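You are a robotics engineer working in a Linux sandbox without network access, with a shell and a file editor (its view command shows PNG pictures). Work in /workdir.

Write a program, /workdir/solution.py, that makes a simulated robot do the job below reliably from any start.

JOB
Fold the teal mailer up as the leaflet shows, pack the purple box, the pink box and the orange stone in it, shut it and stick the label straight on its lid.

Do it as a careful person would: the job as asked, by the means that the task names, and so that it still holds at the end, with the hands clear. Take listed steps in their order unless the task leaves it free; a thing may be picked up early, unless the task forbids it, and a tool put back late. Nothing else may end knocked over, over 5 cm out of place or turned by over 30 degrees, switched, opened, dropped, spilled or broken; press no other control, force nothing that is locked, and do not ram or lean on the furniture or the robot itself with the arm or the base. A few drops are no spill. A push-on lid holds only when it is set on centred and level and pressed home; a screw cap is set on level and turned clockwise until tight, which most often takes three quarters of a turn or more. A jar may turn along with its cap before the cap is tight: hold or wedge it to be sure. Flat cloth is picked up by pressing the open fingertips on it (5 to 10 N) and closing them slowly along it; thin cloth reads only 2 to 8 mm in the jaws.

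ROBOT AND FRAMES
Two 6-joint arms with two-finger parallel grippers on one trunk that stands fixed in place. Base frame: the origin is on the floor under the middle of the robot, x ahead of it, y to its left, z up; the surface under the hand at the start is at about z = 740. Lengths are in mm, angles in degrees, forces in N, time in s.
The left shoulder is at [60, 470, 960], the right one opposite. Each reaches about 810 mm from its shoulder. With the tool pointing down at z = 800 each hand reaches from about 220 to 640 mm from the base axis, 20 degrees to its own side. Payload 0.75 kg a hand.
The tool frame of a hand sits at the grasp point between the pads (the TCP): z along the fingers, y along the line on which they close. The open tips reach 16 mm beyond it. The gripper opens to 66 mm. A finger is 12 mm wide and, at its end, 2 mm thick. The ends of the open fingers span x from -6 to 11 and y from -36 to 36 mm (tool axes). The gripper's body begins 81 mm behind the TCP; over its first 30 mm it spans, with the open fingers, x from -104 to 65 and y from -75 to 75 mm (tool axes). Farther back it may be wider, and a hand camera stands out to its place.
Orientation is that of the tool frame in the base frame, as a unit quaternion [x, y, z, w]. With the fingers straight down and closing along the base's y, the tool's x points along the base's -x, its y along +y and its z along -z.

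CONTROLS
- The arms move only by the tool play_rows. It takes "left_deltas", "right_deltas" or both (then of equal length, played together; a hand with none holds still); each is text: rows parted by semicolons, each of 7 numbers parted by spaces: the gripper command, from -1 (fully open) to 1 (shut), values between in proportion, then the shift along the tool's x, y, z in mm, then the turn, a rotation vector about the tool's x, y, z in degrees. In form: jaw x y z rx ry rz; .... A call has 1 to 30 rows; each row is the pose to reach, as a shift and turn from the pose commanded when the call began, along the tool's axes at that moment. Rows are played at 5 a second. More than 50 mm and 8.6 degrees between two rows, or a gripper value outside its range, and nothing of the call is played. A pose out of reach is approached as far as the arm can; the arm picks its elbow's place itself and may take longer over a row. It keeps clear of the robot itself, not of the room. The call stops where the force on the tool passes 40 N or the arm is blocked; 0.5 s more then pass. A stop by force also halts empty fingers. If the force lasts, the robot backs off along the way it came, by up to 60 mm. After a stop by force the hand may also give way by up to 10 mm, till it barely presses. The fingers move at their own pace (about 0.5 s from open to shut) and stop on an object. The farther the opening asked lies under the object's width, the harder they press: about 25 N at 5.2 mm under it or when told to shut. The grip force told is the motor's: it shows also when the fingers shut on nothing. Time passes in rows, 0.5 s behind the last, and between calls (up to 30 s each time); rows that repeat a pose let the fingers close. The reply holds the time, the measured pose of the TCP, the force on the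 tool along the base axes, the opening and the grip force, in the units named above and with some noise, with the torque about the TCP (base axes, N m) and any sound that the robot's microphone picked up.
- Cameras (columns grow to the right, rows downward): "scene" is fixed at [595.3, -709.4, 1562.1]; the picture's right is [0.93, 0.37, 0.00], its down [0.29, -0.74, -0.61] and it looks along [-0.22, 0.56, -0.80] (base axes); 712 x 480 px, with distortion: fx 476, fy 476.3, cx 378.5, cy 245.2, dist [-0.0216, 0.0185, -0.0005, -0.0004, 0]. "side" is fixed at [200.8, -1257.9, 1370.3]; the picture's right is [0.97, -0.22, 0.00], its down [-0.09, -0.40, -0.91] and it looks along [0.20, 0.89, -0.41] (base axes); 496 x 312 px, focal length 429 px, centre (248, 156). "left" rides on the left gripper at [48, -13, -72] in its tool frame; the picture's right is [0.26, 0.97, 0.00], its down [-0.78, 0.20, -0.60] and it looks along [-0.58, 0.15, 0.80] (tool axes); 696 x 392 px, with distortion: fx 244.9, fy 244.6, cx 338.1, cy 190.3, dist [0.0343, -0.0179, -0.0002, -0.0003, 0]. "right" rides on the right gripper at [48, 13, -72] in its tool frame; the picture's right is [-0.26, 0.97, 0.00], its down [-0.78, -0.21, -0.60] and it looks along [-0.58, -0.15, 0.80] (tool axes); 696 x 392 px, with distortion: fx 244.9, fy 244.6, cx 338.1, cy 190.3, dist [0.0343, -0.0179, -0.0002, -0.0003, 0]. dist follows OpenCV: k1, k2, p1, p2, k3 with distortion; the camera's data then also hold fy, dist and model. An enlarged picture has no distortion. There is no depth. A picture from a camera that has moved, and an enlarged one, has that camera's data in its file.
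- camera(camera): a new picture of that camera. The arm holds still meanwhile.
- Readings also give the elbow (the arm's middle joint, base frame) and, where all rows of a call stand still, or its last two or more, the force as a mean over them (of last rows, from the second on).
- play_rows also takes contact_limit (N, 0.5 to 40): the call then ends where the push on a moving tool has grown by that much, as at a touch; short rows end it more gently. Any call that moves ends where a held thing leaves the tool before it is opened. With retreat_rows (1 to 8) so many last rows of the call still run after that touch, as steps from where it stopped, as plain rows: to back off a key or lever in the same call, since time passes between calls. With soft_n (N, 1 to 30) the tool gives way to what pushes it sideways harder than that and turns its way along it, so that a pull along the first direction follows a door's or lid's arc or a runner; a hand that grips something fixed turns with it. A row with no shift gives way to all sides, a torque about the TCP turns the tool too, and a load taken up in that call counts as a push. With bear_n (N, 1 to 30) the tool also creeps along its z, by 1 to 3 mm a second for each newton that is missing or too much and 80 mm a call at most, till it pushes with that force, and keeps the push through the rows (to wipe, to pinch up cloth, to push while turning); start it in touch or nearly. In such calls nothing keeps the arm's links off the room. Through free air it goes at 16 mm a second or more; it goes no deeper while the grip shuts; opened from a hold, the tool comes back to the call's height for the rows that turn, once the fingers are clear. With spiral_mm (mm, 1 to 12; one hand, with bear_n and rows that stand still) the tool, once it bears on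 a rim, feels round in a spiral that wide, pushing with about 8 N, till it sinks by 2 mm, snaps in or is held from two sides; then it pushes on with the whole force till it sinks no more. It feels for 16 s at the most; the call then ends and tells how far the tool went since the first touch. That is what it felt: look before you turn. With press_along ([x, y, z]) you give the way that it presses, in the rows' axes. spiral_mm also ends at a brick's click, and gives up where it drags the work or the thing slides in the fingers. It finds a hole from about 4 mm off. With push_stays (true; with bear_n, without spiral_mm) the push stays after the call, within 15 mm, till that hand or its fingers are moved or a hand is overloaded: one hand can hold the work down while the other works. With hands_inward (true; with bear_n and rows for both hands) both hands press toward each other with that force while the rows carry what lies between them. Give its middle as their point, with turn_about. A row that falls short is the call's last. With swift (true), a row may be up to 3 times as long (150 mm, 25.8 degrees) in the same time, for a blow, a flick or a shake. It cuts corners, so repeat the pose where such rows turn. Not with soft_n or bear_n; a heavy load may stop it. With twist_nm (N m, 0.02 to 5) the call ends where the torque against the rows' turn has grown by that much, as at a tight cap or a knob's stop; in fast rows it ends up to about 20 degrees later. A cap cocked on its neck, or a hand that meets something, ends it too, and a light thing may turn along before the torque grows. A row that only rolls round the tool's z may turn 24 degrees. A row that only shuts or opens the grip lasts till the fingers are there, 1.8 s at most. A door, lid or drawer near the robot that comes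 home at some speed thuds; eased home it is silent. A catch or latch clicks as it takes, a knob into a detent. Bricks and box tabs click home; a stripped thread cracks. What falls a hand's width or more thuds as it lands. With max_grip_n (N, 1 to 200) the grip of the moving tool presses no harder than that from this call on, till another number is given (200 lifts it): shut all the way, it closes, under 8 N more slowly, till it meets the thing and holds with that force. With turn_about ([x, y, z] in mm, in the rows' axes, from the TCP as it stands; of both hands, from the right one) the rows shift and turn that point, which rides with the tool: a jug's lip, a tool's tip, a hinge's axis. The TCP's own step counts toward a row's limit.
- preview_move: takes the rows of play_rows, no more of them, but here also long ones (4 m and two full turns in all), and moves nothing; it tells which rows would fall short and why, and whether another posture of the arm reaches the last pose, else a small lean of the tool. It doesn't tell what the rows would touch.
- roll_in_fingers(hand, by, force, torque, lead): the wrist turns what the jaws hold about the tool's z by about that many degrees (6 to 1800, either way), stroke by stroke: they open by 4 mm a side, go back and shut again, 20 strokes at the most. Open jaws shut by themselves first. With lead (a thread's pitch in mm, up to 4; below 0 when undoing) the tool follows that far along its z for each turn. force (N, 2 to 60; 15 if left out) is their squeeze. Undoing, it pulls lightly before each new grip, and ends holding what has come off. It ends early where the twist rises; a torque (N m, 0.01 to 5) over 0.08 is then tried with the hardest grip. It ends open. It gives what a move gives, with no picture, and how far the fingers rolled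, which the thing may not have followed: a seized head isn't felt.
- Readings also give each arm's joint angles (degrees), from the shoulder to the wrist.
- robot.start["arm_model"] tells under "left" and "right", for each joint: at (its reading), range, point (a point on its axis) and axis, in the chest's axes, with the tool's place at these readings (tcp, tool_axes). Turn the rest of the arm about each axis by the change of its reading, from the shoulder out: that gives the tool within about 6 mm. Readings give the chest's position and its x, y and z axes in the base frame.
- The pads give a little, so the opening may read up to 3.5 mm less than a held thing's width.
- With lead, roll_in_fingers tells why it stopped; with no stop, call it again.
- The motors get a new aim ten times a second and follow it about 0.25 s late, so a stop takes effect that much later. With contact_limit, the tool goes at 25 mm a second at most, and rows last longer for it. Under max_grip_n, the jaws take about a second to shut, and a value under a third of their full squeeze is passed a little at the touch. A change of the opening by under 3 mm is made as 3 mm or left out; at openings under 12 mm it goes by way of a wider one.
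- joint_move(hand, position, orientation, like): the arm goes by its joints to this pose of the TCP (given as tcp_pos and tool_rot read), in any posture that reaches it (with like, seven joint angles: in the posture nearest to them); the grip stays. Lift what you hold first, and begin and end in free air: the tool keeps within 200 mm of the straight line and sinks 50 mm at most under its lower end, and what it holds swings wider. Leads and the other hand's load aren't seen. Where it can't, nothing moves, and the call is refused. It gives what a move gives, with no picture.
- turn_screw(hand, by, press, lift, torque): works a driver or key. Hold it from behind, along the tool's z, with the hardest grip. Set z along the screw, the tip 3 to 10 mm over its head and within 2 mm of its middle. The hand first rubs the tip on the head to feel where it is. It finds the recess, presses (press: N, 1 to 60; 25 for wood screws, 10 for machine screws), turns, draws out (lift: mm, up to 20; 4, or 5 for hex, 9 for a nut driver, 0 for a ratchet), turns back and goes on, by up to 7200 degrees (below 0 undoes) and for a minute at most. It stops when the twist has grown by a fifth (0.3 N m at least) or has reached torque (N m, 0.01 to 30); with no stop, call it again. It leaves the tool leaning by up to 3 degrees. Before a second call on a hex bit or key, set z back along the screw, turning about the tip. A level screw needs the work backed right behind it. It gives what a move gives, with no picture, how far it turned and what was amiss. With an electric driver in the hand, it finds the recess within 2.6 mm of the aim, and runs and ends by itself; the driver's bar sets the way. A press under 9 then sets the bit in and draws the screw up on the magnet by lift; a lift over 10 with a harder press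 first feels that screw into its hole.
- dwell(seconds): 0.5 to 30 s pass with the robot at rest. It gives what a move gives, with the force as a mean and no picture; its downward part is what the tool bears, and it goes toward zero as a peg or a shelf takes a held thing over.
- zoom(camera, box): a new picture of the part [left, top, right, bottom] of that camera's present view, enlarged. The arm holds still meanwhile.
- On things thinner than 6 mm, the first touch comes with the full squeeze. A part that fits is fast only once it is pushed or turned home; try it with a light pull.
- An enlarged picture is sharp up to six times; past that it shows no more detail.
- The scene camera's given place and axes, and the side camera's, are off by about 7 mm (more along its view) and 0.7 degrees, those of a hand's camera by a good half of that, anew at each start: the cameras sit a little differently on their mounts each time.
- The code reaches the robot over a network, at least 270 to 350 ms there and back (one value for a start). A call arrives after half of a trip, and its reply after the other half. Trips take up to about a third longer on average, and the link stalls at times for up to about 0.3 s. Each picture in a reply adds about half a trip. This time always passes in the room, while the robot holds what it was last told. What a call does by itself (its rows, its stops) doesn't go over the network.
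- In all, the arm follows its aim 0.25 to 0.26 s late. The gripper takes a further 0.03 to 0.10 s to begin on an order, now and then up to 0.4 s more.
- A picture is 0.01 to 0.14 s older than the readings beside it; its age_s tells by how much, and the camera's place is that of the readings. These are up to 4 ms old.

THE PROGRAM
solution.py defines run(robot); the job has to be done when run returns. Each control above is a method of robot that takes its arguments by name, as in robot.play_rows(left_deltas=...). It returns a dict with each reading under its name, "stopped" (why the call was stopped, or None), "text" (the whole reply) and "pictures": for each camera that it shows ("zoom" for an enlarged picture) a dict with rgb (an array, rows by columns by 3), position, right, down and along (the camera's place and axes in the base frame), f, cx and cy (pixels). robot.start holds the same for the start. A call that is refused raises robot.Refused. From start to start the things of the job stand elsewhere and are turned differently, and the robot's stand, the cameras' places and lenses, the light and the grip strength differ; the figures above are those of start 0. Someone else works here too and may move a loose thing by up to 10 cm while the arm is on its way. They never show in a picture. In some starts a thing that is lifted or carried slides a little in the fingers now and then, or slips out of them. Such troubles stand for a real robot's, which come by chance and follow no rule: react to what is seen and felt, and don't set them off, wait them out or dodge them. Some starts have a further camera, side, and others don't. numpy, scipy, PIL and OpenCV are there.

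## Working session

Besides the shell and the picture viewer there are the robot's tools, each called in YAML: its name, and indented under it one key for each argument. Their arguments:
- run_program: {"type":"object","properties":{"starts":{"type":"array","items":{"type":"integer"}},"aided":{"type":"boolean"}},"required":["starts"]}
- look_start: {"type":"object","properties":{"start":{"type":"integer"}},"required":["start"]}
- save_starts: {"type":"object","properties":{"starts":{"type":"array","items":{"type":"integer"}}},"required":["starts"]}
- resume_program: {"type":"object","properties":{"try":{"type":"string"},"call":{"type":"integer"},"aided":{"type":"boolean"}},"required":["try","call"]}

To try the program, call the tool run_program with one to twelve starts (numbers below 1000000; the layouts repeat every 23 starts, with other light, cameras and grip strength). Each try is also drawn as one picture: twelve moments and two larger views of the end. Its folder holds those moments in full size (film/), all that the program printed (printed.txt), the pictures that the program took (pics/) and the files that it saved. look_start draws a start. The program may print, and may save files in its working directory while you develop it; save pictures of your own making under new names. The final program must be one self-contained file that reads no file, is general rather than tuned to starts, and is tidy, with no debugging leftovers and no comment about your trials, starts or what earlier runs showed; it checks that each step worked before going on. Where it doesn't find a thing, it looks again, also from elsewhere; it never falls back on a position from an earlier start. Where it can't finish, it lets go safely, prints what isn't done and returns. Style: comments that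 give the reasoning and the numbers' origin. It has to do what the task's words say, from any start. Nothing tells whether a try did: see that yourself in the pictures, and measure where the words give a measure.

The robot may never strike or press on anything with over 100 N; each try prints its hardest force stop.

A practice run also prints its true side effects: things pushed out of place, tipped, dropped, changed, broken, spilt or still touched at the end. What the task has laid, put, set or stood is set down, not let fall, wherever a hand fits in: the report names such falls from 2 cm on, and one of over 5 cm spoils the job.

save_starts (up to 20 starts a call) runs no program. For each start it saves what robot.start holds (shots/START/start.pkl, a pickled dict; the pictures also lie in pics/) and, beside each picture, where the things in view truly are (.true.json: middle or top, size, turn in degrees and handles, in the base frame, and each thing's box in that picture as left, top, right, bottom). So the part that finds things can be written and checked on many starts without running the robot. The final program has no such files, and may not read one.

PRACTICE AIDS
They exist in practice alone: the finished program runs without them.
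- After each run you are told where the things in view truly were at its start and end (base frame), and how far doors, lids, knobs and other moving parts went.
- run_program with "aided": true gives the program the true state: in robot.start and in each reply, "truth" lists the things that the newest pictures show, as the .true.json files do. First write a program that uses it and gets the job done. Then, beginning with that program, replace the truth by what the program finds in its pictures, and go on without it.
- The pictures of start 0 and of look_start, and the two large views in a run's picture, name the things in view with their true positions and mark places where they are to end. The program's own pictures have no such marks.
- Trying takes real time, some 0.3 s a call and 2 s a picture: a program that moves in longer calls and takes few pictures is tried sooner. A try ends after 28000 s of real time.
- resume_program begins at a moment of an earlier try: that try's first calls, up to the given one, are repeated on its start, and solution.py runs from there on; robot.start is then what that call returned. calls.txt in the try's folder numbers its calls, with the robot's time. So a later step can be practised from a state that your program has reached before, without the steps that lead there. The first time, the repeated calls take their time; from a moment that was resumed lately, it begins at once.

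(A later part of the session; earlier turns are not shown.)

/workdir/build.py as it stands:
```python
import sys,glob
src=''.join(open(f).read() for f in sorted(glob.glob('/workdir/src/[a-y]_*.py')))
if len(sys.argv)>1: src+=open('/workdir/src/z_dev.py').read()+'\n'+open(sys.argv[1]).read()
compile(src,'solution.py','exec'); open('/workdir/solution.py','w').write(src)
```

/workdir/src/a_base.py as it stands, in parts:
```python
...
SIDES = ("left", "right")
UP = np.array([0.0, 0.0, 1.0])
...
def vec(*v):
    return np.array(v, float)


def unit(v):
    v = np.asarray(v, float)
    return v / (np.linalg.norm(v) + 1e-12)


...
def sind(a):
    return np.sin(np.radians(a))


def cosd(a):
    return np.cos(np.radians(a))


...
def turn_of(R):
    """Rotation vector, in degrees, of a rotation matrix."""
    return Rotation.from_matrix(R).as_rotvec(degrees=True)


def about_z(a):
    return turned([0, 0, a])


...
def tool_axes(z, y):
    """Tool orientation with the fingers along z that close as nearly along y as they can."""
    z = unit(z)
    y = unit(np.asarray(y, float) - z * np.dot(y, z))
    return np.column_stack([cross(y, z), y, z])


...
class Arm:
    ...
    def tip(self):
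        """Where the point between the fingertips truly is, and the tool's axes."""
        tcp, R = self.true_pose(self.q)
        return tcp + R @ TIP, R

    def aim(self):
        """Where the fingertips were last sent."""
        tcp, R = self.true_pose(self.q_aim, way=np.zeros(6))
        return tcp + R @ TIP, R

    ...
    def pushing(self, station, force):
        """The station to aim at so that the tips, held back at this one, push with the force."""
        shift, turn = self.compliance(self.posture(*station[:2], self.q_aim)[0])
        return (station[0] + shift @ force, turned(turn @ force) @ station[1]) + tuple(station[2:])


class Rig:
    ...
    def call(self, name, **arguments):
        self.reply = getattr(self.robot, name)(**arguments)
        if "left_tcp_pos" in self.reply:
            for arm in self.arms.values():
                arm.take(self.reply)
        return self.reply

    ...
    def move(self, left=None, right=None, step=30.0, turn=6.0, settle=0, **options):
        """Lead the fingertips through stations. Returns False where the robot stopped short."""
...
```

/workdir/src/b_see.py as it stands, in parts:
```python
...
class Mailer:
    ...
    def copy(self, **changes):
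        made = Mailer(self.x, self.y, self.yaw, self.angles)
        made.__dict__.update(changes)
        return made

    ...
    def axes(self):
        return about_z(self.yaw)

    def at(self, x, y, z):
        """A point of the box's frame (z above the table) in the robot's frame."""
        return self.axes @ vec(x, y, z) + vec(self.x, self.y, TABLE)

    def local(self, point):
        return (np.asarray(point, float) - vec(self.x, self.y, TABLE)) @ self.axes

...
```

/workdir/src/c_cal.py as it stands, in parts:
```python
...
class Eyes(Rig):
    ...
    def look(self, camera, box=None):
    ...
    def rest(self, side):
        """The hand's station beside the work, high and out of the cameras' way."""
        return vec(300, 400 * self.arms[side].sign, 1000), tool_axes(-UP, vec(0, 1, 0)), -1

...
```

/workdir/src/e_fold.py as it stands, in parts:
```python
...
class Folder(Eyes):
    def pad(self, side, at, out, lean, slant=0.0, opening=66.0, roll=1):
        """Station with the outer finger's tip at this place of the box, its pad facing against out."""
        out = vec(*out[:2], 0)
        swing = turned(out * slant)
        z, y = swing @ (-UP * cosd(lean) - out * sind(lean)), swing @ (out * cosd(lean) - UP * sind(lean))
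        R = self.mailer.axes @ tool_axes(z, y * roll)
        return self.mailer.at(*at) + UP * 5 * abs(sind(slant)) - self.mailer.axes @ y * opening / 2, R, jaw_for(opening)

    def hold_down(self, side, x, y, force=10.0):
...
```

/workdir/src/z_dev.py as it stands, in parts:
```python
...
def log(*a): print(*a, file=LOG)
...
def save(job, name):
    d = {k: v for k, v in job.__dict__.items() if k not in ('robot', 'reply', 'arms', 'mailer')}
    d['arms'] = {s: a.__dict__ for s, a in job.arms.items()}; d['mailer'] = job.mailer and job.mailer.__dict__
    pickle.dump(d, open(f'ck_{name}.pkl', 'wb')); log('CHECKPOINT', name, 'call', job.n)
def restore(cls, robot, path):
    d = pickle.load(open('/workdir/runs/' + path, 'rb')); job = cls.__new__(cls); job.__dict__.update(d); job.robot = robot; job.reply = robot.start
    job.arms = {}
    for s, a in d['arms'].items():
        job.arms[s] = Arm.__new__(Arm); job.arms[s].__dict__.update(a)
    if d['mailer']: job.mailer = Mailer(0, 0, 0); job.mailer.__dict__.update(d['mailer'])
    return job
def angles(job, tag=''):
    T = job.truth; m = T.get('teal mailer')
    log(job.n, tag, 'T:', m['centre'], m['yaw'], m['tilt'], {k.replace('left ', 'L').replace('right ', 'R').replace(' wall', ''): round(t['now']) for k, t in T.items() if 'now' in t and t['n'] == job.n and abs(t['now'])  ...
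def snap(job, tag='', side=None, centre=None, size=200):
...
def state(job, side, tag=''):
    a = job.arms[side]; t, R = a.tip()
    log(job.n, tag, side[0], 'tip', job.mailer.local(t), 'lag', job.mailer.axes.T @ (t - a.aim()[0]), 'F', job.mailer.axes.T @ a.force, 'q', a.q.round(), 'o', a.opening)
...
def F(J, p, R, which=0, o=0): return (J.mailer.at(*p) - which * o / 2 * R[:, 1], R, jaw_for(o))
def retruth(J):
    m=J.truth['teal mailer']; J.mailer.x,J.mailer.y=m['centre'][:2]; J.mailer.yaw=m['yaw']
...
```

resume_program:
  try: "runs/008_start22"
  call: 34
  aided: true

```text
start 22: the program ran to its end; ended at 174 s after 53 calls; force stops 0; side effects: parcel is still touched; parcel back is still touched; picture: runs/023_start22/film.png
truly, at the start (base frame, mm): teal mailer middle [352.0, -22.0, 741.0], turned -92.0 degrees; purple box middle [481.0, 242.0, 748.0], turned -166.0 degrees; teal mailer inside top [356.0, -22.0, 743.0], turned -92.0 degrees; pink box middle [259.0, -388.0, 748.0], turned -93.0 degrees; orange stone middle [404.0, -512.0, 749.0], turned -100.0 degrees; label middle [342.0, -363.0, 815.0], turned -90.0 degrees; label feeder middle [379.0, -364.0, 777.0], turned -90.0 degrees; teal mailer right inner wall middle [347.0, -209.0, 741.0], turned to 0.0 degrees (shut 90.0, open 0.0); teal mailer front wall middle [271.0, -20.0, 741.0], turned to -0.0 degrees (shut 90.0, open 0.0); teal mailer right wall top middle [348.0, -177.0, 741.0], turned to 0.0 degrees (shut 90.0, open 0.0); teal mailer left front ear middle [275.0, 93.0, 741.0], turned to -0.0 degrees (shut 90.0, open 0.0); teal mailer left outer wall middle [355.0, 100.0, 741.0], turned to -0.0 degrees (shut 90.0, open 0.0); teal mailer right outer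 wall middle [349.0, -145.0, 741.0], turned to -0.0 degrees (shut 90.0, open 0.0); teal mailer left wall top middle [356.0, 133.0, 741.0], turned to 0.0 degrees (shut 90.0, open 0.0); teal mailer right front ear middle [269.0, -133.0, 741.0], turned to -0.0 degrees (shut 90.0, open 0.0); teal mailer back wall middle [434.0, -24.0, 741.0], turned to -0.0 degrees (shut 90.0, open 0.0)
truly, at the end (base frame, mm): teal mailer middle [352.0, -26.0, 741.0], turned -91.0 degrees; purple box middle [481.0, 242.0, 748.0], turned -166.0 degrees; teal mailer inside top [356.0, -26.0, 743.0], turned -91.0 degrees; pink box middle [259.0, -388.0, 748.0], turned -93.0 degrees; orange stone middle [404.0, -512.0, 749.0], turned -100.0 degrees; label middle [342.0, -363.0, 815.0], turned -90.0 degrees; teal mailer left outer wall middle [355.0, 96.0, 742.0], turned to 0.0 degrees (shut 90.0, open 0.0); teal mailer left back ear middle [435.0, 85.0, 744.0], turned to 5.4 degrees (shut 90.0, open 0.0); teal mailer back wall middle [434.0, -28.0, 741.0], turned to -0.0 degrees (shut 90.0, open 0.0); teal mailer left wall top middle [356.0, 129.0, 742.0], turned to 2.2 degrees (shut 90.0, open 0.0); teal mailer right back ear middle [429.0, -141.0, 742.0], turned to 0.3 degrees (shut 90.0, open 0.0); teal mailer left front ear middle [275.0, 89.0, 743.0], turned to 4.7 degrees (shut 90.0, open 0.0); teal mailer front wall middle [271.0, -24.0, 742.0], turned to 0.2 degrees (shut 90.0, open 0.0); teal mailer left inner wall middle [357.0, 161.0, 742.0], turned to -1.4 degrees (shut 90.0, open 0.0); teal mailer right outer wall middle [349.0, -149.0, 742.0], turned to 0.0 degrees (shut 90.0, open 0.0); teal mailer right wall top middle [348.0, -181.0, 742.0], turned to -0.0 degrees (shut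 90.0, open 0.0)
truly, parts that move: teal mailer right inner wall turns from 90 (shut) to 0 (open) degrees: 0 at the start, 0 to 0 on the way, -0 at the end; teal mailer front wall turns from 90 (shut) to 0 (open) degrees: -0 at the start, -0 to 0.2 on the way, 0.2 at the end; teal mailer right wall top turns from 90 (shut) to 0 (open) degrees: 0 at the start, 0 to 0 on the way, -0 at the end; teal mailer left front ear turns from 90 (shut) to 0 (open) degrees: -0 at the start, -0 to 4.7 on the way, 4.7 at the end; teal mailer left outer wall turns from 90 (shut) to 0 (open) degrees: -0 at the start, -0 to 2.6 on the way, 0 at the end; teal mailer right outer wall turns from 90 (shut) to 0 (open) degrees: -0 at the start, -0 to 0.1 on the way, 0 at the end; teal mailer left wall top turns from 90 (shut) to 0 (open) degrees: 0 at the start, 0 to 17.5 on the way, 2.2 at the end; teal mailer right front ear turns from 90 (shut) to 0 (open) degrees: -0 at the start, -0 to -0 on the way, 0 at the end
```

```bash
cd /workdir && ./L 4 400
```

```text
/workdir/runs/023_start22
36 hold r tip [23.9 10.3  5.9] lag [-12.7   7.8  19.6] F [-2.6  1.  18.6] q [ 48.  39.  97.  37.  27. 108.] o 65.8
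      dq [-0.11, 1.98, 1.22, -0.88, 0.43, -1.03]
39 earL down l tip [-112.4   74.8    4.5] lag [0.9 1.8 2.6] F [-6.1 -6.   7.3] q [44. 47. 75.  8. 52. 39.] o 66.0
      dq [0.18, 0.83, -0.35, -0.39, -0.25, -0.19]
40 earL in l tip [-104.9   76.8    5.9] lag [-11.8  12.    0.2] F [-8.6 -2.2 -0.7] q [44. 48. 74.  9. 52. 40.] o 66.0
      dq [1.85, -1.02, -0.45, 0.65, -0.76, 0.09]
41 earL up l tip [-89.2  66.2  31.1] lag [ 1.3 -3.6 -4.6] F [ 0.6 -0.6 -3.8] q [46. 46. 71.  9. 57. 41.] o 66.0
      dq [-0.14, -1.36, -0.71, -0.71, 0.34, 0.58]
42 earL T: [352.0, -24.0, 741.0] -92.0 0 {'Lback ear': 5}
44 earLrel T: [352.0, -24.0, 741.0] -92.0 0 {'Lback ear': 5}
47 fearL down l tip [-111.3  -72.6    5.7] lag [1.9 2.1 3. ] F [-6.2 -3.9  5.7] q [ 57.  33. 104.   8.  36.  51.] o 66.0
      dq [0.26, 0.9, -0.36, -0.48, -0.21, 0.18]
48 fearL in l tip [-104.9  -73.     7.2] lag [-6.   5.3  1.1] F [-10.4  -2.3  -1.4] q [ 58.  33. 103.   9.  36.  51.] o 66.0
      dq [1.15, -0.79, -0.83, 0.26, -0.9, 0.17]
49 fearL up l tip [-92.2 -76.5  37.1] lag [ 0.6 -0.3  0.9] F [ 0.5  0.  -3.3] q [ 59.  30. 101.   8.  41.  54.] o 66.0
      dq [-0.03, -0.86, -0.66, -0.26, 0.29, 0.16]
50 fearL T: [352.0, -24.0, 741.0] -92.0 0 {'Lfront ear': 5}
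52 fearLrel T: [352.0, -24.0, 741.0] -92.0 0 {'Lfront ear': 5}
55 wingL down l tip [-103.9  170.7    6.5] lag [1.8 1.2 4.3] F [-6.3 -6.8  8.2] q [43. 53. 65. -9. 41. 47.] o 66.0
      dq [0.19, 0.8, 0.02, -0.37, -0.42, 0.3]
56 wingL in l tip [-98.3 173.3   9.1] lag [-15.9  13.3   3. ] F [-8.9 -4.   0.6] q [43. 54. 64. -8. 42. 47.] o 66.0
      dq [2.06, -0.86, -0.13, 0.25, -1.01, 0.28]
57 wingL up l tip [-96.9 172.2  26.9] lag [-15.4   6.2  -9.6] F [-5.1 -1.6 -3.6] q [43. 53. 61. -8. 47. 47.] o 66.0
      dq [1.67, -1.83, -0.6, -0.67, -0.39, 0.39]
58 wingL T: [353.0, -25.0, 741.0] -93.0 0 {'Lback ear': 5, 'back': 3, 'Llid wing': 17}
60 wingLrel T: [353.0, -25.0, 741.0] -93.0 0 {'Lback ear': 5, 'Llid wing': 2}
63 sideL down l tip [-184.4   -0.1    5.2] lag [4.1 0.9 2.4] F [-3.8 -5.3  5.9] q [ 43.  33. 105.  11.  37.  33.] o 66.0
      dq [-0.08, 0.82, -0.41, -0.73, 0.12, -0.09]
64 sideL in l tip [-182.2   -0.1    5.8] lag [-10.    4.6   0. ] F [-9.4 -1.6 -1.8] q [ 43.  33. 104.  12.  37.  34.] o 66.0
      dq [1.54, -0.95, -0.84, 0.39, -0.8, -0.04]
65 sideL up l tip [-174.     0.5   41.6] lag [-9.3  3.  -1.3] F [-6.1 -2.  -2. ] q [ 44.  29. 102.  10.  44.  37.] o 66.0
      dq [1.29, -1.02, -0.98, -0.44, -0.3, 0.2]
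66 sideL T: [353.0, -25.0, 741.0] -93.0 0 {'Linner': 15, 'Lwall top': 18, 'Louter': 2, 'Lfront ear': 5, 'Lback ear': 5}
68 sideLrel T: [353.0, -25.0, 741.0] -93.0 0 {'Linner': -2, 'Lwall top': 2}
71 hold l tip [-51.3  15.    5.5] lag [15.8  8.  21.1] F [ 4.3  2.1 15.9] q [ 48.  43.  90.  35.  32. 109.] o 66.0
      dq [-0.31, 2.0, 1.54, -1.95, 0.43, -0.29]
  ! 72 ["right hand out of reach, approached as far as the arm can: row 18 (row 18: the arm would meet the robot's body; short by 6.0 mm and 0.0 degrees)"]
73 front down r tip [ 46.8 -83.9   7.5] lag [-1.1 -0.8  3.9] F [12.4 -5.2 19.2] q [ 64.  31. 110.  -4.  23. -21.] o 66.0
      dq [-0.35, 0.85, -0.44, 0.41, -0.65, 0.49]
74 front in r tip [ 44.8 -77.9   8.9] lag [ -5.2 -11.9   3. ] F [ 3.7 -6.1  1.4] q [ 63.  31. 110.  -4.  22. -22.] o 66.0
      dq [-1.86, -0.33, -0.67, -0.39, -0.76, 0.48]
75 front up r tip [ 52.3 -60.5  35.6] lag [ 3.7 -0.9 -6.2] F [ 0.1  0.3 -4. ] q [ 61.  28. 108.  -2.  28. -24.] o 66.0
      dq [-0.16, -1.51, -0.84, 0.71, 0.42, -0.73]
76 front T: [352.0, -27.0, 741.0] -92.0 0 {'Linner': -2, 'Lwall top': 2, 'Lfront ear': 5, 'Lback ear': 5}
78 frontrel T: [352.0, -27.0, 741.0] -92.0 0 {'Linner': -2, 'Lwall top': 2, 'Lfront ear': 5, 'Lback ear': 5, 'Llid wing': 2}
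82 earR down r tip [114.9  75.1   4.4] lag [1.7 2.1 2.1] F [ 7.2 -7.3 12.8] q [39. 40. 89.  8. 46. 36.] o 66.0
      dq [0.41, 0.44, -0.25, 0.08, -0.62, -0.74]
83 earR in r tip [104.4  75.3   6.3] lag [9.7 8.5 0.5] F [ 6.2 -1.1  1. ] q [40. 41. 88.  9. 45. 36.] o 66.0
      dq [1.46, -0.84, -0.41, 1.22, -0.86, 0.02]
84 earR up r tip [92.8 68.  28.6] lag [ 1.8 -2.6 -7.3] F [ 0.  -0.3 -3.1] q [42. 39. 86.  8. 50. 38.] o 66.0
      dq [0.1, -1.82, -0.48, -0.22, 0.18, 0.22]
85 earR T: [352.0, -26.0, 741.0] -91.0 0 {'Lwall top': 2, 'Lfront ear': 5, 'Lback ear': 5}
87 earRrel T: [352.0, -26.0, 741.0] -91.0 0 {'Linner': -1, 'Lwall top': 2, 'Lfront ear': 5, 'Lback ear': 5}
```

```bash
cd /workdir && cat > x.py <<'E'
def st(J,side,tag):
    a=J.arms[side]; t,R=a.tip(); m=J.mailer
    A=min((t+s*R[:,1]*a.opening/2 for s in (1,-1)),key=lambda p:p[2])
    log(J.n,tag,'A',m.local(A),'F',m.axes.T@a.force,'dq',(a.q_command-a.q).round(1).tolist(),'o',a.opening,J.reply[side+'_gripper_force'])
def rake(J,side,name,hinge,out,L,slant=0,roll=1,N=3,lean=8,jaw=0,down=2):
    a=J.arms[side]; m=J.mailer; o=vec(*out,0); h=vec(*hinge,0)
    P=lambda r,t,dz=0,l=lean: J.pad(side,h+r*(o*cosd(t)+UP*sind(t))+UP*dz,out,l,slant,66,roll)
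    f=lambda t,n,d=0: m.axes@(-n*(o*cosd(t)+UP*sind(t))-UP*d)
    J.move(**{side:[P(L+8,0,70),P(L+8,0,7)]},settle=1)
    J.move(**{side:[P(L+6,0,0),a.pushing(P(L+5,0),f(0,0,down))]},step=3,free=False); st(J,side,name+' down')
    S=lambda s:s[:2]+((1,) if jaw else (-1,)); opt=dict(max_grip_n=jaw) if jaw else {}
    J.move(**{side:[S(a.pushing(P(L,0),f(0,1,down))),S(a.pushing(P(L,0),f(0,N,down)))]},step=4,free=False,**opt); st(J,side,name+' in')
    for ts in ((4,8),(12,16),(22,28,34,40)):
        J.move(**{side:[S(a.pushing(P(L,t),f(t,N))) for t in ts]},step=8,free=False); st(J,side,name+' up'); 
        v=J.look(side,[170,60,520,260]); os.makedirs('s',exist_ok=True); cv2.imwrite(f's/{J.n:04d}_{name}.png',v.rgb[...,::-1]); angles(J)
    J.move(**{side:[P(L+20,40,10),P(L+20,40,50)]}); retruth(J)
def run(robot):
    J=restore(Folder,robot,'008_start22/ck_cal.pkl')
    J.hold_down('right',25,10,14)
    rake(J,'left','earL',(-90,74),(-1,0),49.5,N=7,lean=4)
    rake(J,'left','fearL',(-90,-74),(-1,0),49.5,N=3,lean=4,jaw=5)
    J.move(left=[J.rest('left')],right=[F(J,(25,10,100),J.arms['right'].aim()[1],0,66),J.rest('right')])
    J.hold_down('left',-55,15,14)
    rake(J,'right','earR',(90,74),(1,0),49.5,roll=-1,N=3,lean=4,jaw=10)
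    rake(J,'right','fearR',(90,-74),(1,0),49.5,roll=-1,N=7,lean=10)
E
python3 build.py x.py
```

```text
(no output)
```

resume_program:
  try: "runs/008_start22"
  call: 34
  aided: true

```text
start 22: the program ran to its end; ended at 154 s after 48 calls; force stops 1, the hardest at 40 N; side effects: parcel is still touched; picture: runs/024_start22/film.png
truly, at the start (base frame, mm): teal mailer middle [352.0, -22.0, 741.0], turned -92.0 degrees; purple box middle [481.0, 242.0, 748.0], turned -166.0 degrees; teal mailer inside top [356.0, -22.0, 743.0], turned -92.0 degrees; pink box middle [259.0, -388.0, 748.0], turned -93.0 degrees; orange stone middle [404.0, -512.0, 749.0], turned -100.0 degrees; label middle [342.0, -363.0, 815.0], turned -90.0 degrees; label feeder middle [379.0, -364.0, 777.0], turned -90.0 degrees; teal mailer right inner wall middle [347.0, -209.0, 741.0], turned to 0.0 degrees (shut 90.0, open 0.0); teal mailer front wall middle [271.0, -20.0, 741.0], turned to -0.0 degrees (shut 90.0, open 0.0); teal mailer right wall top middle [348.0, -177.0, 741.0], turned to 0.0 degrees (shut 90.0, open 0.0); teal mailer left front ear middle [275.0, 93.0, 741.0], turned to -0.0 degrees (shut 90.0, open 0.0); teal mailer left outer wall middle [355.0, 100.0, 741.0], turned to -0.0 degrees (shut 90.0, open 0.0); teal mailer right outer wall middle [349.0, -145.0, 741.0], turned to -0.0 degrees (shut 90.0, open 0.0); teal mailer left wall top middle [356.0, 133.0, 741.0], turned to 0.0 degrees (shut 90.0, open 0.0); teal mailer right front ear middle [269.0, -133.0, 741.0], turned to -0.0 degrees (shut 90.0, open 0.0); teal mailer back wall middle [434.0, -24.0, 741.0], turned to -0.0 degrees (shut 90.0, open 0.0)
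truly, at the end (base frame, mm): teal mailer middle [344.0, -76.0, 741.0], turned -83.0 degrees; purple box middle [481.0, 242.0, 748.0], turned -166.0 degrees; teal mailer inside top [348.0, -75.0, 743.0], turned -83.0 degrees; pink box middle [259.0, -388.0, 748.0], turned -93.0 degrees; orange stone middle [404.0, -512.0, 749.0], turned -100.0 degrees; label middle [342.0, -363.0, 815.0], turned -90.0 degrees; teal mailer left outer wall middle [330.0, 46.0, 741.0], turned to 0.0 degrees (shut 90.0, open 0.0); teal mailer left back ear middle [411.0, 46.0, 742.0], turned to 0.0 degrees (shut 90.0, open 0.0); teal mailer back wall middle [425.0, -66.0, 741.0], turned to 0.0 degrees (shut 90.0, open 0.0); teal mailer left wall top middle [326.0, 78.0, 742.0], turned to -0.0 degrees (shut 90.0, open 0.0); teal mailer left front ear middle [251.0, 27.0, 742.0], turned to 0.3 degrees (shut 90.0, open 0.0); teal mailer front wall middle [263.0, -85.0, 742.0], turned to 0.0 degrees (shut 90.0, open 0.0); teal mailer left inner wall middle [322.0, 110.0, 742.0], turned to 0.0 degrees (shut 90.0, open 0.0); teal mailer right front ear middle [278.0, -197.0, 742.0], turned to 0.0 degrees (shut 90.0, open 0.0); teal mailer right outer wall middle [358.0, -197.0, 742.0], turned to 0.0 degrees (shut 90.0, open 0.0); teal mailer left lid wing middle [493.0, 46.0, 742.0], turned to 0.0 degrees (shut 90.0, open 0.0)
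truly, parts that move: teal mailer right inner wall turns from 90 (shut) to 0 (open) degrees: 0 at the start, 0 to 0 on the way, 0 at the end; teal mailer front wall turns from 90 (shut) to 0 (open) degrees: -0 at the start, -0 to -0 on the way, 0 at the end; teal mailer right wall top turns from 90 (shut) to 0 (open) degrees: 0 at the start, 0 to 0 on the way, -0 at the end; teal mailer left front ear turns from 90 (shut) to 0 (open) degrees: -0 at the start, -0 to 0.4 on the way, 0.3 at the end; teal mailer left outer wall turns from 90 (shut) to 0 (open) degrees: -0 at the start, -0 to -0 on the way, 0 at the end; teal mailer right outer wall turns from 90 (shut) to 0 (open) degrees: -0 at the start, -0 to 0.1 on the way, 0 at the end; teal mailer left wall top turns from 90 (shut) to 0 (open) degrees: 0 at the start, 0 to 0 on the way, -0 at the end; teal mailer right front ear turns from 90 (shut) to 0 (open) degrees: -0 at the start, -0 to -0 on the way, 0 at the end
```

```bash
cd /workdir && ./L 3 520
```

```text
/workdir/runs/024_start22
39 earL down A [-144.7   75.3   -0.2] F [-5.2 -5.3  5.6] dq [0.1, 0.8, -0.3, -0.3, -0.1, -0.1] o 66.0 0.1
  ! 40 ['stops so far: 1, the hardest at 40 N', 'stopped in row 12 (right hand): the force on the tool passed its limit at 40 N (the readings are from after the stop); the commanded pose is now the measured one']
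40 earL in A [-136.1   75.8    0.3] F [-1.8 -1.7  0.2] dq [0.0, 0.0, 0.0, 0.0, 0.0, 0.0] o 66.0 0.1
41 earL up A [-107.6   55.8    5.7] F [-1.4  1.2 -2.7] dq [0.6, -1.4, -0.4, 0.5, 0.1, -0.0] o 66.0 0.0
42  T: [341.0, -59.0, 741.0] -88.0 0 {'Lback ear': 7}
43 earL up A [-105.8   54.6   12.4] F [ 2.5  1.5 -2.4] dq [0.2, -1.1, -0.7, 0.0, 0.6, -0.0] o 66.0 0.0
44  T: [340.0, -60.0, 742.0] -88.0 0 {}
45 earL up A [-104.5   55.4   26.8] F [-4.5 -3.6  0.8] dq [0.1, 0.7, -0.5, -0.1, 0.4, 0.1] o 66.0 0.1
46  T: [340.0, -60.0, 741.0] -88.0 0 {}
49 fearL down A [-144.7  -72.6    1. ] F [-7.3 -4.8 10.5] dq [-0.0, 1.2, -0.8, 0.3, 0.3, 0.1] o 66.0 0.0
50 fearL in A [-120.7  -76.8    3.7] F [ 0.8 -0.  -2.4] dq [-0.0, -0.7, -0.5, 0.9, 0.1, -0.6] o 48.8 0.1
51 fearL up A [-113.   -77.5   10.3] F [ 1.8  0.7 -2.4] dq [-0.0, -1.1, -0.4, 0.8, 0.2, -0.5] o 30.8 0.1
52  T: [344.0, -76.0, 741.0] -83.0 0 {}
53 fearL up A [-96.9 -75.8  18.1] F [ 2.7  1.  -2.5] dq [-0.0, -1.2, -0.1, 0.6, -0.0, -0.4] o 0.0 22.1
54  T: [344.0, -76.0, 741.0] -83.0 0 {}
55 fearL up A [-90.3 -75.2  35.6] F [-0.7 -1.2 -2.6] dq [0.1, -0.9, -0.4, 0.4, 0.2, -0.0] o 0.0 21.2
56  T: [344.0, -76.0, 741.0] -83.0 0 {}
63 earR down A [134.6  83.3  23. ] F [ 2.1 -3.9  2.3] dq [0.6, 3.6, -0.2, -2.8, 0.5, -0.6] o 66.0 0.1
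64 earR in A [98.4 78.2 26.2] F [ 3.9 -4.6  1.3] dq [0.6, 3.3, 0.3, -2.2, -0.0, -1.1] o 39.6 0.0
65 earR up A [86.8 77.1 35. ] F [ 0.5  0.3 -3.1] dq [0.4, 1.6, 0.5, -2.2, 0.2, -0.8] o 18.6 0.0
66  T: [344.0, -76.0, 741.0] -83.0 0 {}
67 earR up A [80.3 78.8 43.3] F [-1.   0.7 -4.2] dq [0.6, 1.7, 0.3, -2.5, 0.1, -0.9] o 0.0 23.0
68  T: [344.0, -76.0, 741.0] -83.0 0 {}
69 earR up A [76.5 78.9 59.2] F [ 0.2  0.9 -2.8] dq [0.9, 1.6, 0.4, -2.3, 0.1, -0.8] o 0.0 22.8
70  T: [344.0, -76.0, 741.0] -83.0 0 {}
74 fearR down A [128.5 -62.7  18. ] F [ 2.1 -1.7  0.5] dq [-0.3, 3.3, 0.8, -1.9, 0.4, -1.4] o 66.0 0.1
75 fearR in A [105.2 -67.3  23.3] F [-0.5  0.3 -3.8] dq [-0.2, 1.9, 0.9, -0.7, -0.2, -2.3] o 66.0 0.0
76 fearR up A [104.3 -65.3  32.3] F [-1.6  0.7 -3.9] dq [-0.4, 2.1, 0.9, -0.9, 0.8, -2.6] o 66.0 0.0
77  T: [344.0, -76.0, 741.0] -83.0 0 {}
78 fearR up A [105.4 -66.9  37.2] F [-1.1  1.  -3.7] dq [-0.2, 2.0, 0.7, -0.8, 0.9, -2.6] o 66.0 0.2
79  T: [344.0, -76.0, 741.0] -83.0 0 {}
80 fearR up A [101.9 -68.9  52.1] F [-0.1  0.5 -4. ] dq [0.0, 1.9, 0.7, -1.2, 0.8, -1.7] o 66.0 0.1
81  T: [344.0, -76.0, 741.0] -83.0 0 {}
```

View /workdir/m.png

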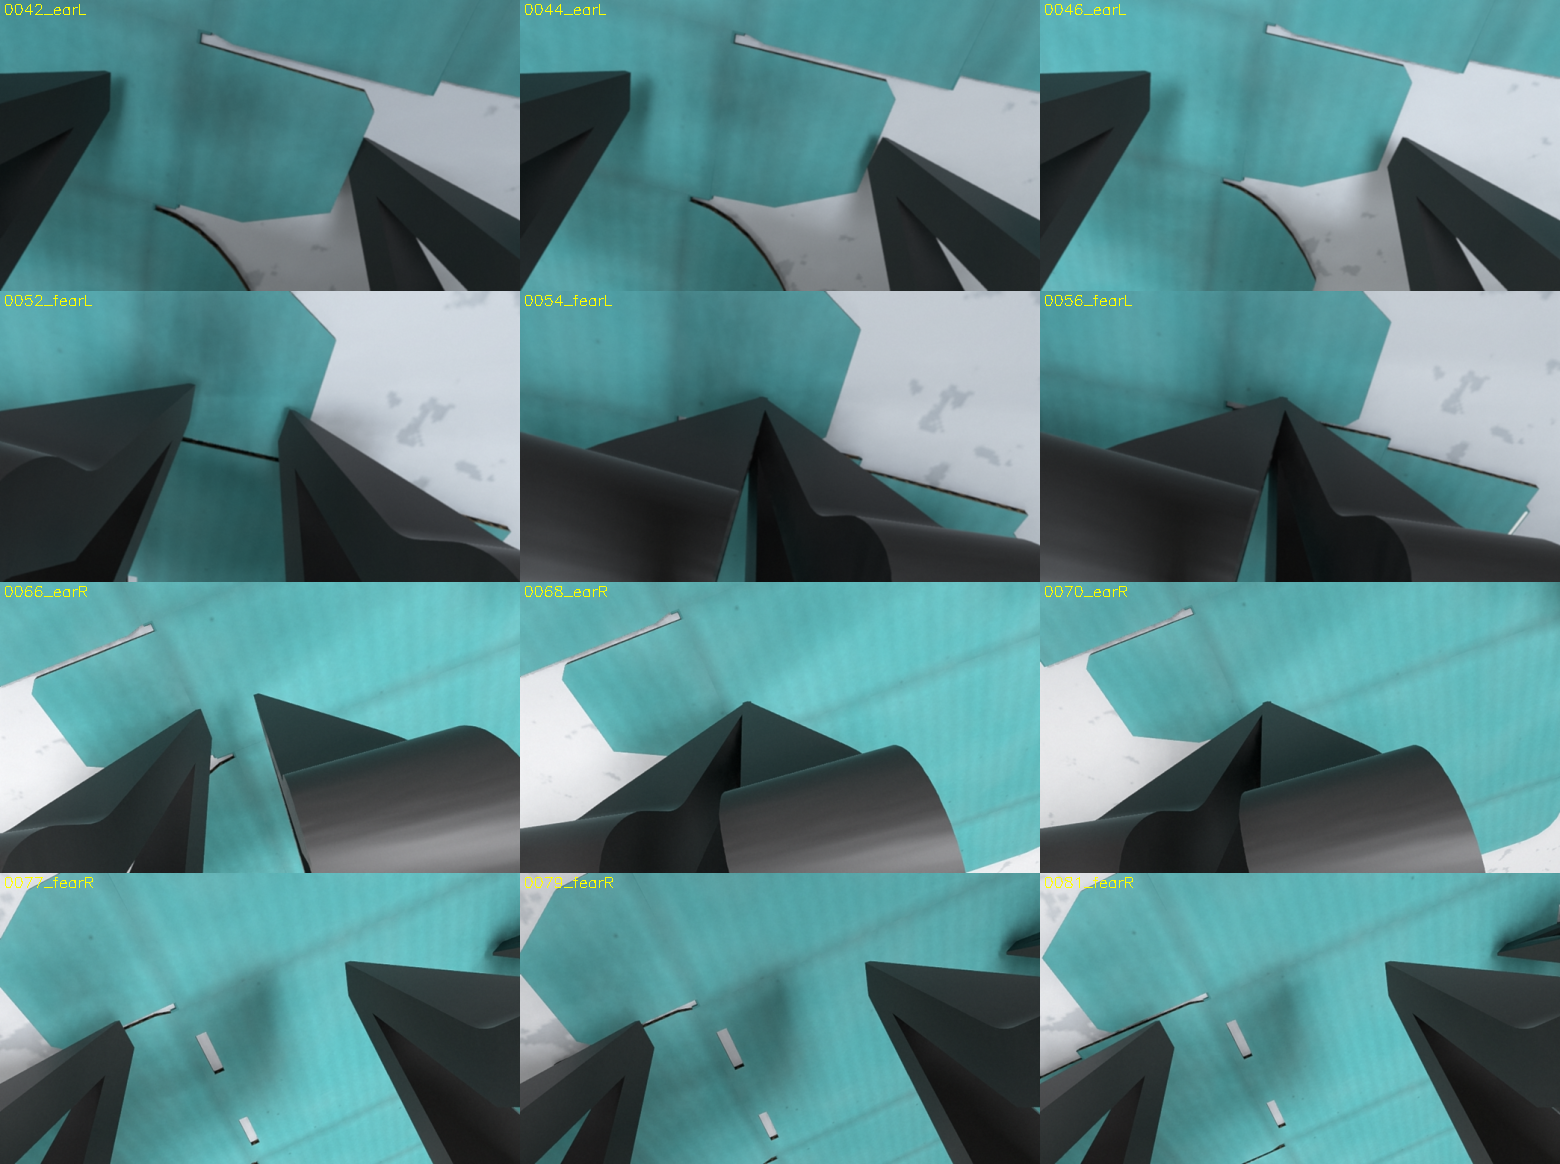

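```bash
cd /workdir && cat > x.py <<'E'
def txt(J): return [l for l in J.reply['text'].split('\n') if not l.startswith(('left_', 'right_', 'chest', 't:')) and 'allow a turn' not in l]
def run(robot):
    J=restore(Folder,robot,'008_start22/ck_cal.pkl')
    def S(side,m,z):
        s=J.arms[side].sign; R=tool_axes(vec(0.2,-0.55*s,-1),vec(-s*0+1,0,0)*s); 
        if R[1,0]*s>0: R=R@about_z(180)
        return (m.at(-75*s,0,z),R,-1)
    m=J.mailer
    for goal,f in ((m.copy(x=m.x+40),4),(m.copy(x=m.x+40,yaw=m.yaw+25),4),(m.copy(x=m.x+40,y=m.y+40,yaw=-90),4)):
        m=J.mailer
        J.move(**{s:[S(s,m,80),S(s,m,12)] for s in SIDES})
        J.move(**{s:[S(s,m,5),J.arms[s].pushing(S(s,m,5),-UP*f)] for s in SIDES},step=4,free=False)
        for s in SIDES: state(J,s,'press')
        J.move(**{s:[J.arms[s].pushing(S(s,goal,5),-UP*f+0.5*f*unit(S(s,goal,5)[0]-S(s,m,5)[0]))] for s in SIDES},step=6,free=False)
        for s in SIDES: state(J,s,'drag')
        J.move(**{s:[(J.arms[s].tip()[0],)+S(s,m,0)[1:],(J.arms[s].tip()[0]+UP*70,)+S(s,m,0)[1:]] for s in SIDES},free=False)
        snap(J,'drag','left'); retruth(J); log('goal',goal.x,goal.y,goal.yaw)
    J.move(left=[J.rest('left')]); save(J,'placed')
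    a=J.arms['right']; m=J.mailer
    J.move(right=[S('right',m,12)]); J.move(right=[S('right',m,6)],step=3,free=False); state(J,'right','near')
    c=a.command; d=a.tcp_axes.T@-UP
    J.call('play_rows',right_deltas='; '.join(['-1 0 0 0 0 0 0']*8),bear_n=10,push_stays=True,press_along=[float(v) for v in d]); log(txt(J)); state(J,'right','bear')
    J.call('dwell',seconds=2); state(J,'right','dwell'); log(txt(J))
    r=J.call('preview_move',right_deltas='-1 0 0 -30 0 0 0'); log(r['text'])
    J.call('play_rows',right_deltas='; '.join('-1 %.2f %.2f %.2f 0 0 0'%tuple(-d*k) for k in (20,40,60))); log(txt(J)); state(J,'right','up'); log(a.tcp-c[0],turn_of(c[1].T@a.tcp_axes))
    J.call('joint_move',hand='right',position=[float(v) for v in c[0]+UP*60],orientation=[float(v) for v in Rotation.from_matrix(c[1]).as_quat()]); log(txt(J),J.reply['t']); log(a.tcp-c[0],turn_of(c[1].T@a.tcp_axes))
E
python3 build.py x.py
```

```text
(no output)
```

resume_program:
  try: "runs/008_start22"
  call: 34
  aided: true

```text
start 22: the program ran to its end; ended at 109 s after 23 calls; force stops 3, the hardest at 40 N; side effects: none; picture: runs/025_start22/film.png
truly, at the start (base frame, mm): teal mailer middle [352.0, -22.0, 741.0], turned -92.0 degrees; purple box middle [481.0, 242.0, 748.0], turned -166.0 degrees; teal mailer inside top [356.0, -22.0, 743.0], turned -92.0 degrees; pink box middle [259.0, -388.0, 748.0], turned -93.0 degrees; orange stone middle [404.0, -512.0, 749.0], turned -100.0 degrees; label middle [342.0, -363.0, 815.0], turned -90.0 degrees; label feeder middle [379.0, -364.0, 777.0], turned -90.0 degrees; teal mailer right inner wall middle [347.0, -209.0, 741.0], turned to 0.0 degrees (shut 90.0, open 0.0); teal mailer front wall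 middle [271.0, -20.0, 741.0], turned to -0.0 degrees (shut 90.0, open 0.0); teal mailer right wall top middle [348.0, -177.0, 741.0], turned to 0.0 degrees (shut 90.0, open 0.0); teal mailer left front ear middle [275.0, 93.0, 741.0], turned to -0.0 degrees (shut 90.0, open 0.0); teal mailer left outer wall middle [355.0, 100.0, 741.0], turned to -0.0 degrees (shut 90.0, open 0.0); teal mailer right outer wall middle [349.0, -145.0, 741.0], turned to -0.0 degrees (shut 90.0, open 0.0); teal mailer left wall top middle [356.0, 133.0, 741.0], turned to 0.0 degrees (shut 90.0, open 0.0); teal mailer right front ear middle [269.0, -133.0, 741.0], turned to -0.0 degrees (shut 90.0, open 0.0); teal mailer back wall middle [434.0, -24.0, 741.0], turned to -0.0 degrees (shut 90.0, open 0.0)
truly, at the end (base frame, mm): teal mailer middle [361.0, -19.0, 742.0], turned -91.0 degrees; purple box middle [481.0, 242.0, 748.0], turned -166.0 degrees; teal mailer inside top [365.0, -19.0, 743.0], turned -91.0 degrees; pink box middle [259.0, -388.0, 748.0], turned -93.0 degrees; orange stone middle [404.0, -512.0, 749.0], turned -100.0 degrees; label middle [342.0, -363.0, 815.0], turned -90.0 degrees; teal mailer right outer wall middle [359.0, -142.0, 742.0], turned to 0.0 degrees (shut 90.0, open 0.0); teal mailer right wall top middle [359.0, -174.0, 742.0], turned to -0.0 degrees (shut 90.0, open 0.0); teal mailer right front ear middle [279.0, -131.0, 742.0], turned to 0.0 degrees (shut 90.0, open 0.0); teal mailer right back ear middle [439.0, -133.0, 742.0], turned to 0.0 degrees (shut 90.0, open 0.0); teal mailer right inner wall middle [359.0, -206.0, 742.0], turned to -0.0 degrees (shut 90.0, open 0.0); teal mailer front wall middle [279.0, -18.0, 742.0], turned to 0.2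 degrees (shut 90.0, open 0.0); teal mailer back wall middle [442.0, -20.0, 741.0], turned to -0.0 degrees (shut 90.0, open 0.0); teal mailer right lid wing middle [521.0, -124.0, 742.0], turned to 0.0 degrees (shut 90.0, open 0.0); teal mailer lid middle [522.0, -21.0, 741.0], turned to 0.0 degrees (shut 90.0, open 0.0); teal mailer left outer wall middle [362.0, 103.0, 742.0], turned to 0.0 degrees (shut 90.0, open 0.0)
truly, parts that move: teal mailer right inner wall turns from 90 (shut) to 0 (open) degrees: 0 at the start, 0 to 0 on the way, -0 at the end; teal mailer front wall turns from 90 (shut) to 0 (open) degrees: -0 at the start, -0 to 0.2 on the way, 0.2 at the end; teal mailer right wall top turns from 90 (shut) to 0 (open) degrees: 0 at the start, 0 to 0 on the way, -0 at the end; teal mailer left front ear turns from 90 (shut) to 0 (open) degrees: -0 at the start, -0 to -0 on the way, 0 at the end; teal mailer left outer wall turns from 90 (shut) to 0 (open) degrees: -0 at the start, -0 to 0.1 on the way, 0 at the end; teal mailer right outer wall turns from 90 (shut) to 0 (open) degrees: -0 at the start, -0 to -0 on the way, 0 at the end; teal mailer left wall top turns from 90 (shut) to 0 (open) degrees: 0 at the start, 0 to 0 on the way, 0 at the end; teal mailer right front ear turns from 90 (shut) to 0 (open) degrees: -0 at the start, -0 to -0 on the way, 0 at the end
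```

```bash
cd /workdir && W=600 ./L 3 520; tail -7 $(ls -d runs/* | tail -1)/calls.txt
```

```text
/workdir/runs/025_start22
36 press l tip [-70.4   0.7  10.9] lag [ 8.2  4.5 13. ] F [-2.3  0.2 15.6] q [ 51.  35. 107.  49.  12. 100.] o 65.6
36 press r tip [73.3  3.1 10.9] lag [-5.   5.9 11.7] F [ 5.6 -1.9 20.6] q [ 47.  31. 116.  68.  12.  74.] o 65.8
  ! 37 ['stops so far: 1, the hardest at 40 N', 'stopped in row 4 (left hand): the force on the tool passed its limit at 40 N (the readings are from after the stop); the commanded pose is now the measured one']
37 drag l tip [-70.    0.8  10.5] lag [ 0.8 -0.5  0.6] F [-4.3 -0.3  7.1] q [ 51.  35. 106.  49.  14.  99.] o 66.0
37 drag r tip [71.8  6.7 10.8] lag [-0.5 -0.2  0.2] F [-1.3  1.6  3.9] q [ 46.  32. 114.  64.  13.  77.] o 66.0
39 drag T: [355.0, -22.0, 742.0] -91.0 0 {}
goal 391.4517310113552 -22.041685409207467 -91.68374617399833
41 press l tip [-73.9   1.1  10.1] lag [ 4.7  4.9 12.1] F [-2.5 -1.  17.2] q [ 51.  35. 107.  49.  12. 101.] o 65.6
41 press r tip [76.7 -2.2 10.3] lag [-1.5  0.7 11.2] F [ 4.2 -2.9 20.3] q [ 47.  31. 116.  68.  12.  74.] o 65.8
  ! 42 ['stops so far: 2, the hardest at 40 N', 'stopped in row 4 (right hand): the force on the tool passed its limit at 40 N (the readings are from after the stop); the commanded pose is now the measured one']
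42 drag l tip [-69.4   3.7  11.1] lag [ 0.6 -0.5  0.5] F [-0.6  1.1  3. ] q [ 50.  36. 105.  46.  14. 102.] o 66.0
42 drag r tip [73.  -0.2 10.8] lag [-0.5 -0.1  0.2] F [1.9 0.5 6. ] q [ 46.  31. 115.  64.  14.  77.] o 66.0
44 drag T: [357.0, -23.0, 742.0] -91.0 0 {}
goal 391.4517310113552 -22.041685409207467 -66.68374617399833
46 press l tip [-75.9   2.   10.1] lag [ 2.7  5.8 12.3] F [-4.3 -1.9 20.5] q [ 50.  35. 107.  50.  12.  99.] o 65.6
46 press r tip [77.8  3.4 10. ] lag [-0.5  6.3 10.9] F [ 4.9 -1.8 18.6] q [ 46.  31. 115.  69.  12.  74.] o 65.6
  ! 47 ['stops so far: 3, the hardest at 40 N', 'stopped in row 3 (right hand): the force on the tool passed its limit at 40 N (the readings are from after the stop); the commanded pose is now the measured one']
47 drag l tip [-78.    2.5  10. ] lag [-0.1 -0.3 -0.1] F [-3.1 -1.9  4.3] q [ 50.  35. 107.  50.  13. 100.] o 66.0
47 drag r tip [74.   4.1 11.2] lag [-0.5 -0.1  0.2] F [0.4 1.4 3.8] q [ 46.  31. 115.  65.  13.  76.] o 66.0
49 drag T: [358.0, -22.0, 741.0] -90.0 0 {}
goal 391.4517310113552 17.958314590792533 -90
CHECKPOINT placed call 50
52 near r tip [73.5  1.4 10.6] lag [-1.5  1.4  4.6] F [ 6.1 -4.5 11.6] q [ 46.  32. 114.  67.  13.  75.] o 66.0
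['stops so far: 3, the hardest at 40 N']
53 bear r tip [72.9  1.9 10.8] lag [-2.1  1.9  4.8] F [ 6.1 -3.9 11.3] q [ 46.  32. 115.  68.  13.  73.] o 66.0
54 dwell r tip [72.5  2.1 10.8] lag [-2.5  2.2  4.8] F [ 6.9 -5.  11.9] q [ 46.  32. 114.  69.  13.  73.] o 66.0
['stops so far: 3, the hardest at 40 N']
every row is in reach
['stops so far: 3, the hardest at 40 N']
56 up r tip [78.  -0.4 53.2] lag [ 3.  -0.3 47.2] F [-0.5  0.7 -2.9] q [ 46.  25. 114.  38.  17. 104.] o 66.0
[-1.1 -3.8 49.3] [ 0.5 -1.2  0.4]
['stops so far: 3, the hardest at 40 N'] 108.3
[-1.7 -4.  49.2] [ 0.5 -1.   0.3]
51 98.7 s play_rows
52 100.0 s play_rows
53 102.5 s play_rows
54 105.4 s dwell
55 105.7 s preview_move
56 107.2 s play_rows
57 108.3 s joint_move
```

```bash
cd /workdir && cat > x.py <<'E'
def txt(J): return [l for l in J.reply['text'].split('\n') if not l.startswith(('left_', 'right_', 'chest', 't:','stops so')) and 'allow a turn' not in l]
def run(robot):
    J=restore(Folder,robot,'008_start22/ck_cal.pkl')
    def S(side,m,z):
        s=J.arms[side].sign; R=tool_axes(vec(0,-0.45*s,-1),vec(1,0,0))
        if R[1,0]*s>0: R=R@about_z(180)
        return (m.at(-80*s,0,z),R,1)
    def resync(side):
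        a=J.arms[side]; t,R=a.command; before=a.tcp.copy()
        J.call('joint_move',hand=side,position=[float(v) for v in t],orientation=[float(v) for v in Rotation.from_matrix(R).as_quat()]); log('resync',a.tcp-before,a.tcp-t)
    m=J.mailer
    for goal,f in ((m.copy(x=m.x+40),3),(m.copy(x=m.x+40,yaw=m.yaw+20),3),(m.copy(x=m.x+40,y=m.y+40,yaw=-90),5)):
        m=J.mailer
        J.move(**{s:[S(s,m,80),S(s,m,9)] for s in SIDES})
        J.move(**{s:[S(s,m,9)]*8 for s in SIDES},free=False,bear_n=f); log(txt(J),J.reply['t'])
        for s in SIDES: state(J,s,'press')
        J.move(**{s:[S(s,goal,9)] for s in SIDES},step=2.5,free=False,bear_n=f); log(txt(J),J.reply['t'])
        for s in SIDES: state(J,s,'drag')
        J.move(**{s:[S(s,goal,70)] for s in SIDES},free=False)
        for s in SIDES: resync(s)
        snap(J,'drag','left'); retruth(J); log('goal',goal.x,goal.y,goal.yaw)
    J.move(left=[J.rest('left')],right=[J.rest('right')]); save(J,'placed')
E
python3 build.py x.py
```

```text
(no output)
```

resume_program:
  try: "runs/008_start22"
  call: 34
  aided: true

```text
start 22: the program ran to its end; ended at 113 s after 22 calls; force stops 0; side effects: none; picture: runs/026_start22/film.png
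truly, at the start (base frame, mm): teal mailer middle [352.0, -22.0, 741.0], turned -92.0 degrees; purple box middle [481.0, 242.0, 748.0], turned -166.0 degrees; teal mailer inside top [356.0, -22.0, 743.0], turned -92.0 degrees; pink box middle [259.0, -388.0, 748.0], turned -93.0 degrees; orange stone middle [404.0, -512.0, 749.0], turned -100.0 degrees; label middle [342.0, -363.0, 815.0], turned -90.0 degrees; label feeder middle [379.0, -364.0, 777.0], turned -90.0 degrees; teal mailer right inner wall middle [347.0, -209.0, 741.0], turned to 0.0 degrees (shut 90.0, open 0.0); teal mailer front wall middle [271.0, -20.0, 741.0], turned to -0.0 degrees (shut 90.0, open 0.0); teal mailer right wall top middle [348.0, -177.0, 741.0], turned to 0.0 degrees (shut 90.0, open 0.0); teal mailer left front ear middle [275.0, 93.0, 741.0], turned to -0.0 degrees (shut 90.0, open 0.0); teal mailer left outer wall middle [355.0, 100.0, 741.0], turned to -0.0 degrees (shut 90.0, open 0.0); teal mailer right outer wall middle [349.0, -145.0, 741.0], turned to -0.0 degrees (shut 90.0, open 0.0); teal mailer left wall top middle [356.0, 133.0, 741.0], turned to 0.0 degrees (shut 90.0, open 0.0); teal mailer right front ear middle [269.0, -133.0, 741.0], turned to -0.0 degrees (shut 90.0, open 0.0); teal mailer back wall middle [434.0, -24.0, 741.0], turned to -0.0 degrees (shut 90.0, open 0.0)
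truly, at the end (base frame, mm): teal mailer middle [391.0, -5.0, 742.0], turned -88.0 degrees; purple box middle [481.0, 242.0, 748.0], turned -166.0 degrees; teal mailer inside top [395.0, -5.0, 743.0], turned -88.0 degrees; pink box middle [259.0, -388.0, 748.0], turned -93.0 degrees; orange stone middle [404.0, -512.0, 749.0], turned -100.0 degrees; label middle [342.0, -363.0, 815.0], turned -90.0 degrees; label feeder middle [379.0, -364.0, 777.0], turned -90.0 degrees; teal mailer right inner wall middle [397.0, -191.0, 742.0], turned to 0.0 degrees (shut 90.0, open 0.0); teal mailer left inner wall middle [384.0, 182.0, 742.0], turned to 0.0 degrees (shut 90.0, open 0.0); teal mailer right wall top middle [396.0, -160.0, 742.0], turned to 0.0 degrees (shut 90.0, open 0.0); teal mailer left wall top middle [385.0, 150.0, 742.0], turned to 0.0 degrees (shut 90.0, open 0.0); teal mailer right front ear middle [315.0, -120.0, 742.0], turned to 0.0 degrees (shut 90.0, open 0.0); teal mailer right outer wall middle [395.0, -127.0, 742.0], turned to 0.0 degrees (shut 90.0, open 0.0); teal mailer left front ear middle [307.0, 105.0, 742.0], turned to 0.0 degrees (shut 90.0, open 0.0); teal mailer left outer wall middle [386.0, 118.0, 742.0], turned to 0.0 degrees (shut 90.0, open 0.0); mailer leaflet middle [668.0, -341.0, 873.0], turned -94.0 degrees
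truly, parts that move: teal mailer right inner wall turns from 90 (shut) to 0 (open) degrees: 0 at the start, 0 to 0 on the way, 0 at the end; teal mailer front wall turns from 90 (shut) to 0 (open) degrees: -0 at the start, -0 to -0 on the way, 0 at the end; teal mailer right wall top turns from 90 (shut) to 0 (open) degrees: 0 at the start, 0 to 0 on the way, 0 at the end; teal mailer left front ear turns from 90 (shut) to 0 (open) degrees: -0 at the start, -0 to -0 on the way, 0 at the end; teal mailer left outer wall turns from 90 (shut) to 0 (open) degrees: -0 at the start, -0 to -0 on the way, 0 at the end; teal mailer right outer wall turns from 90 (shut) to 0 (open) degrees: -0 at the start, -0 to -0 on the way, 0 at the end; teal mailer left wall top turns from 90 (shut) to 0 (open) degrees: 0 at the start, 0 to 0 on the way, 0 at the end; teal mailer right front ear turns from 90 (shut) to 0 (open) degrees: -0 at the start, -0 to -0 on the way, 0 at the end
```

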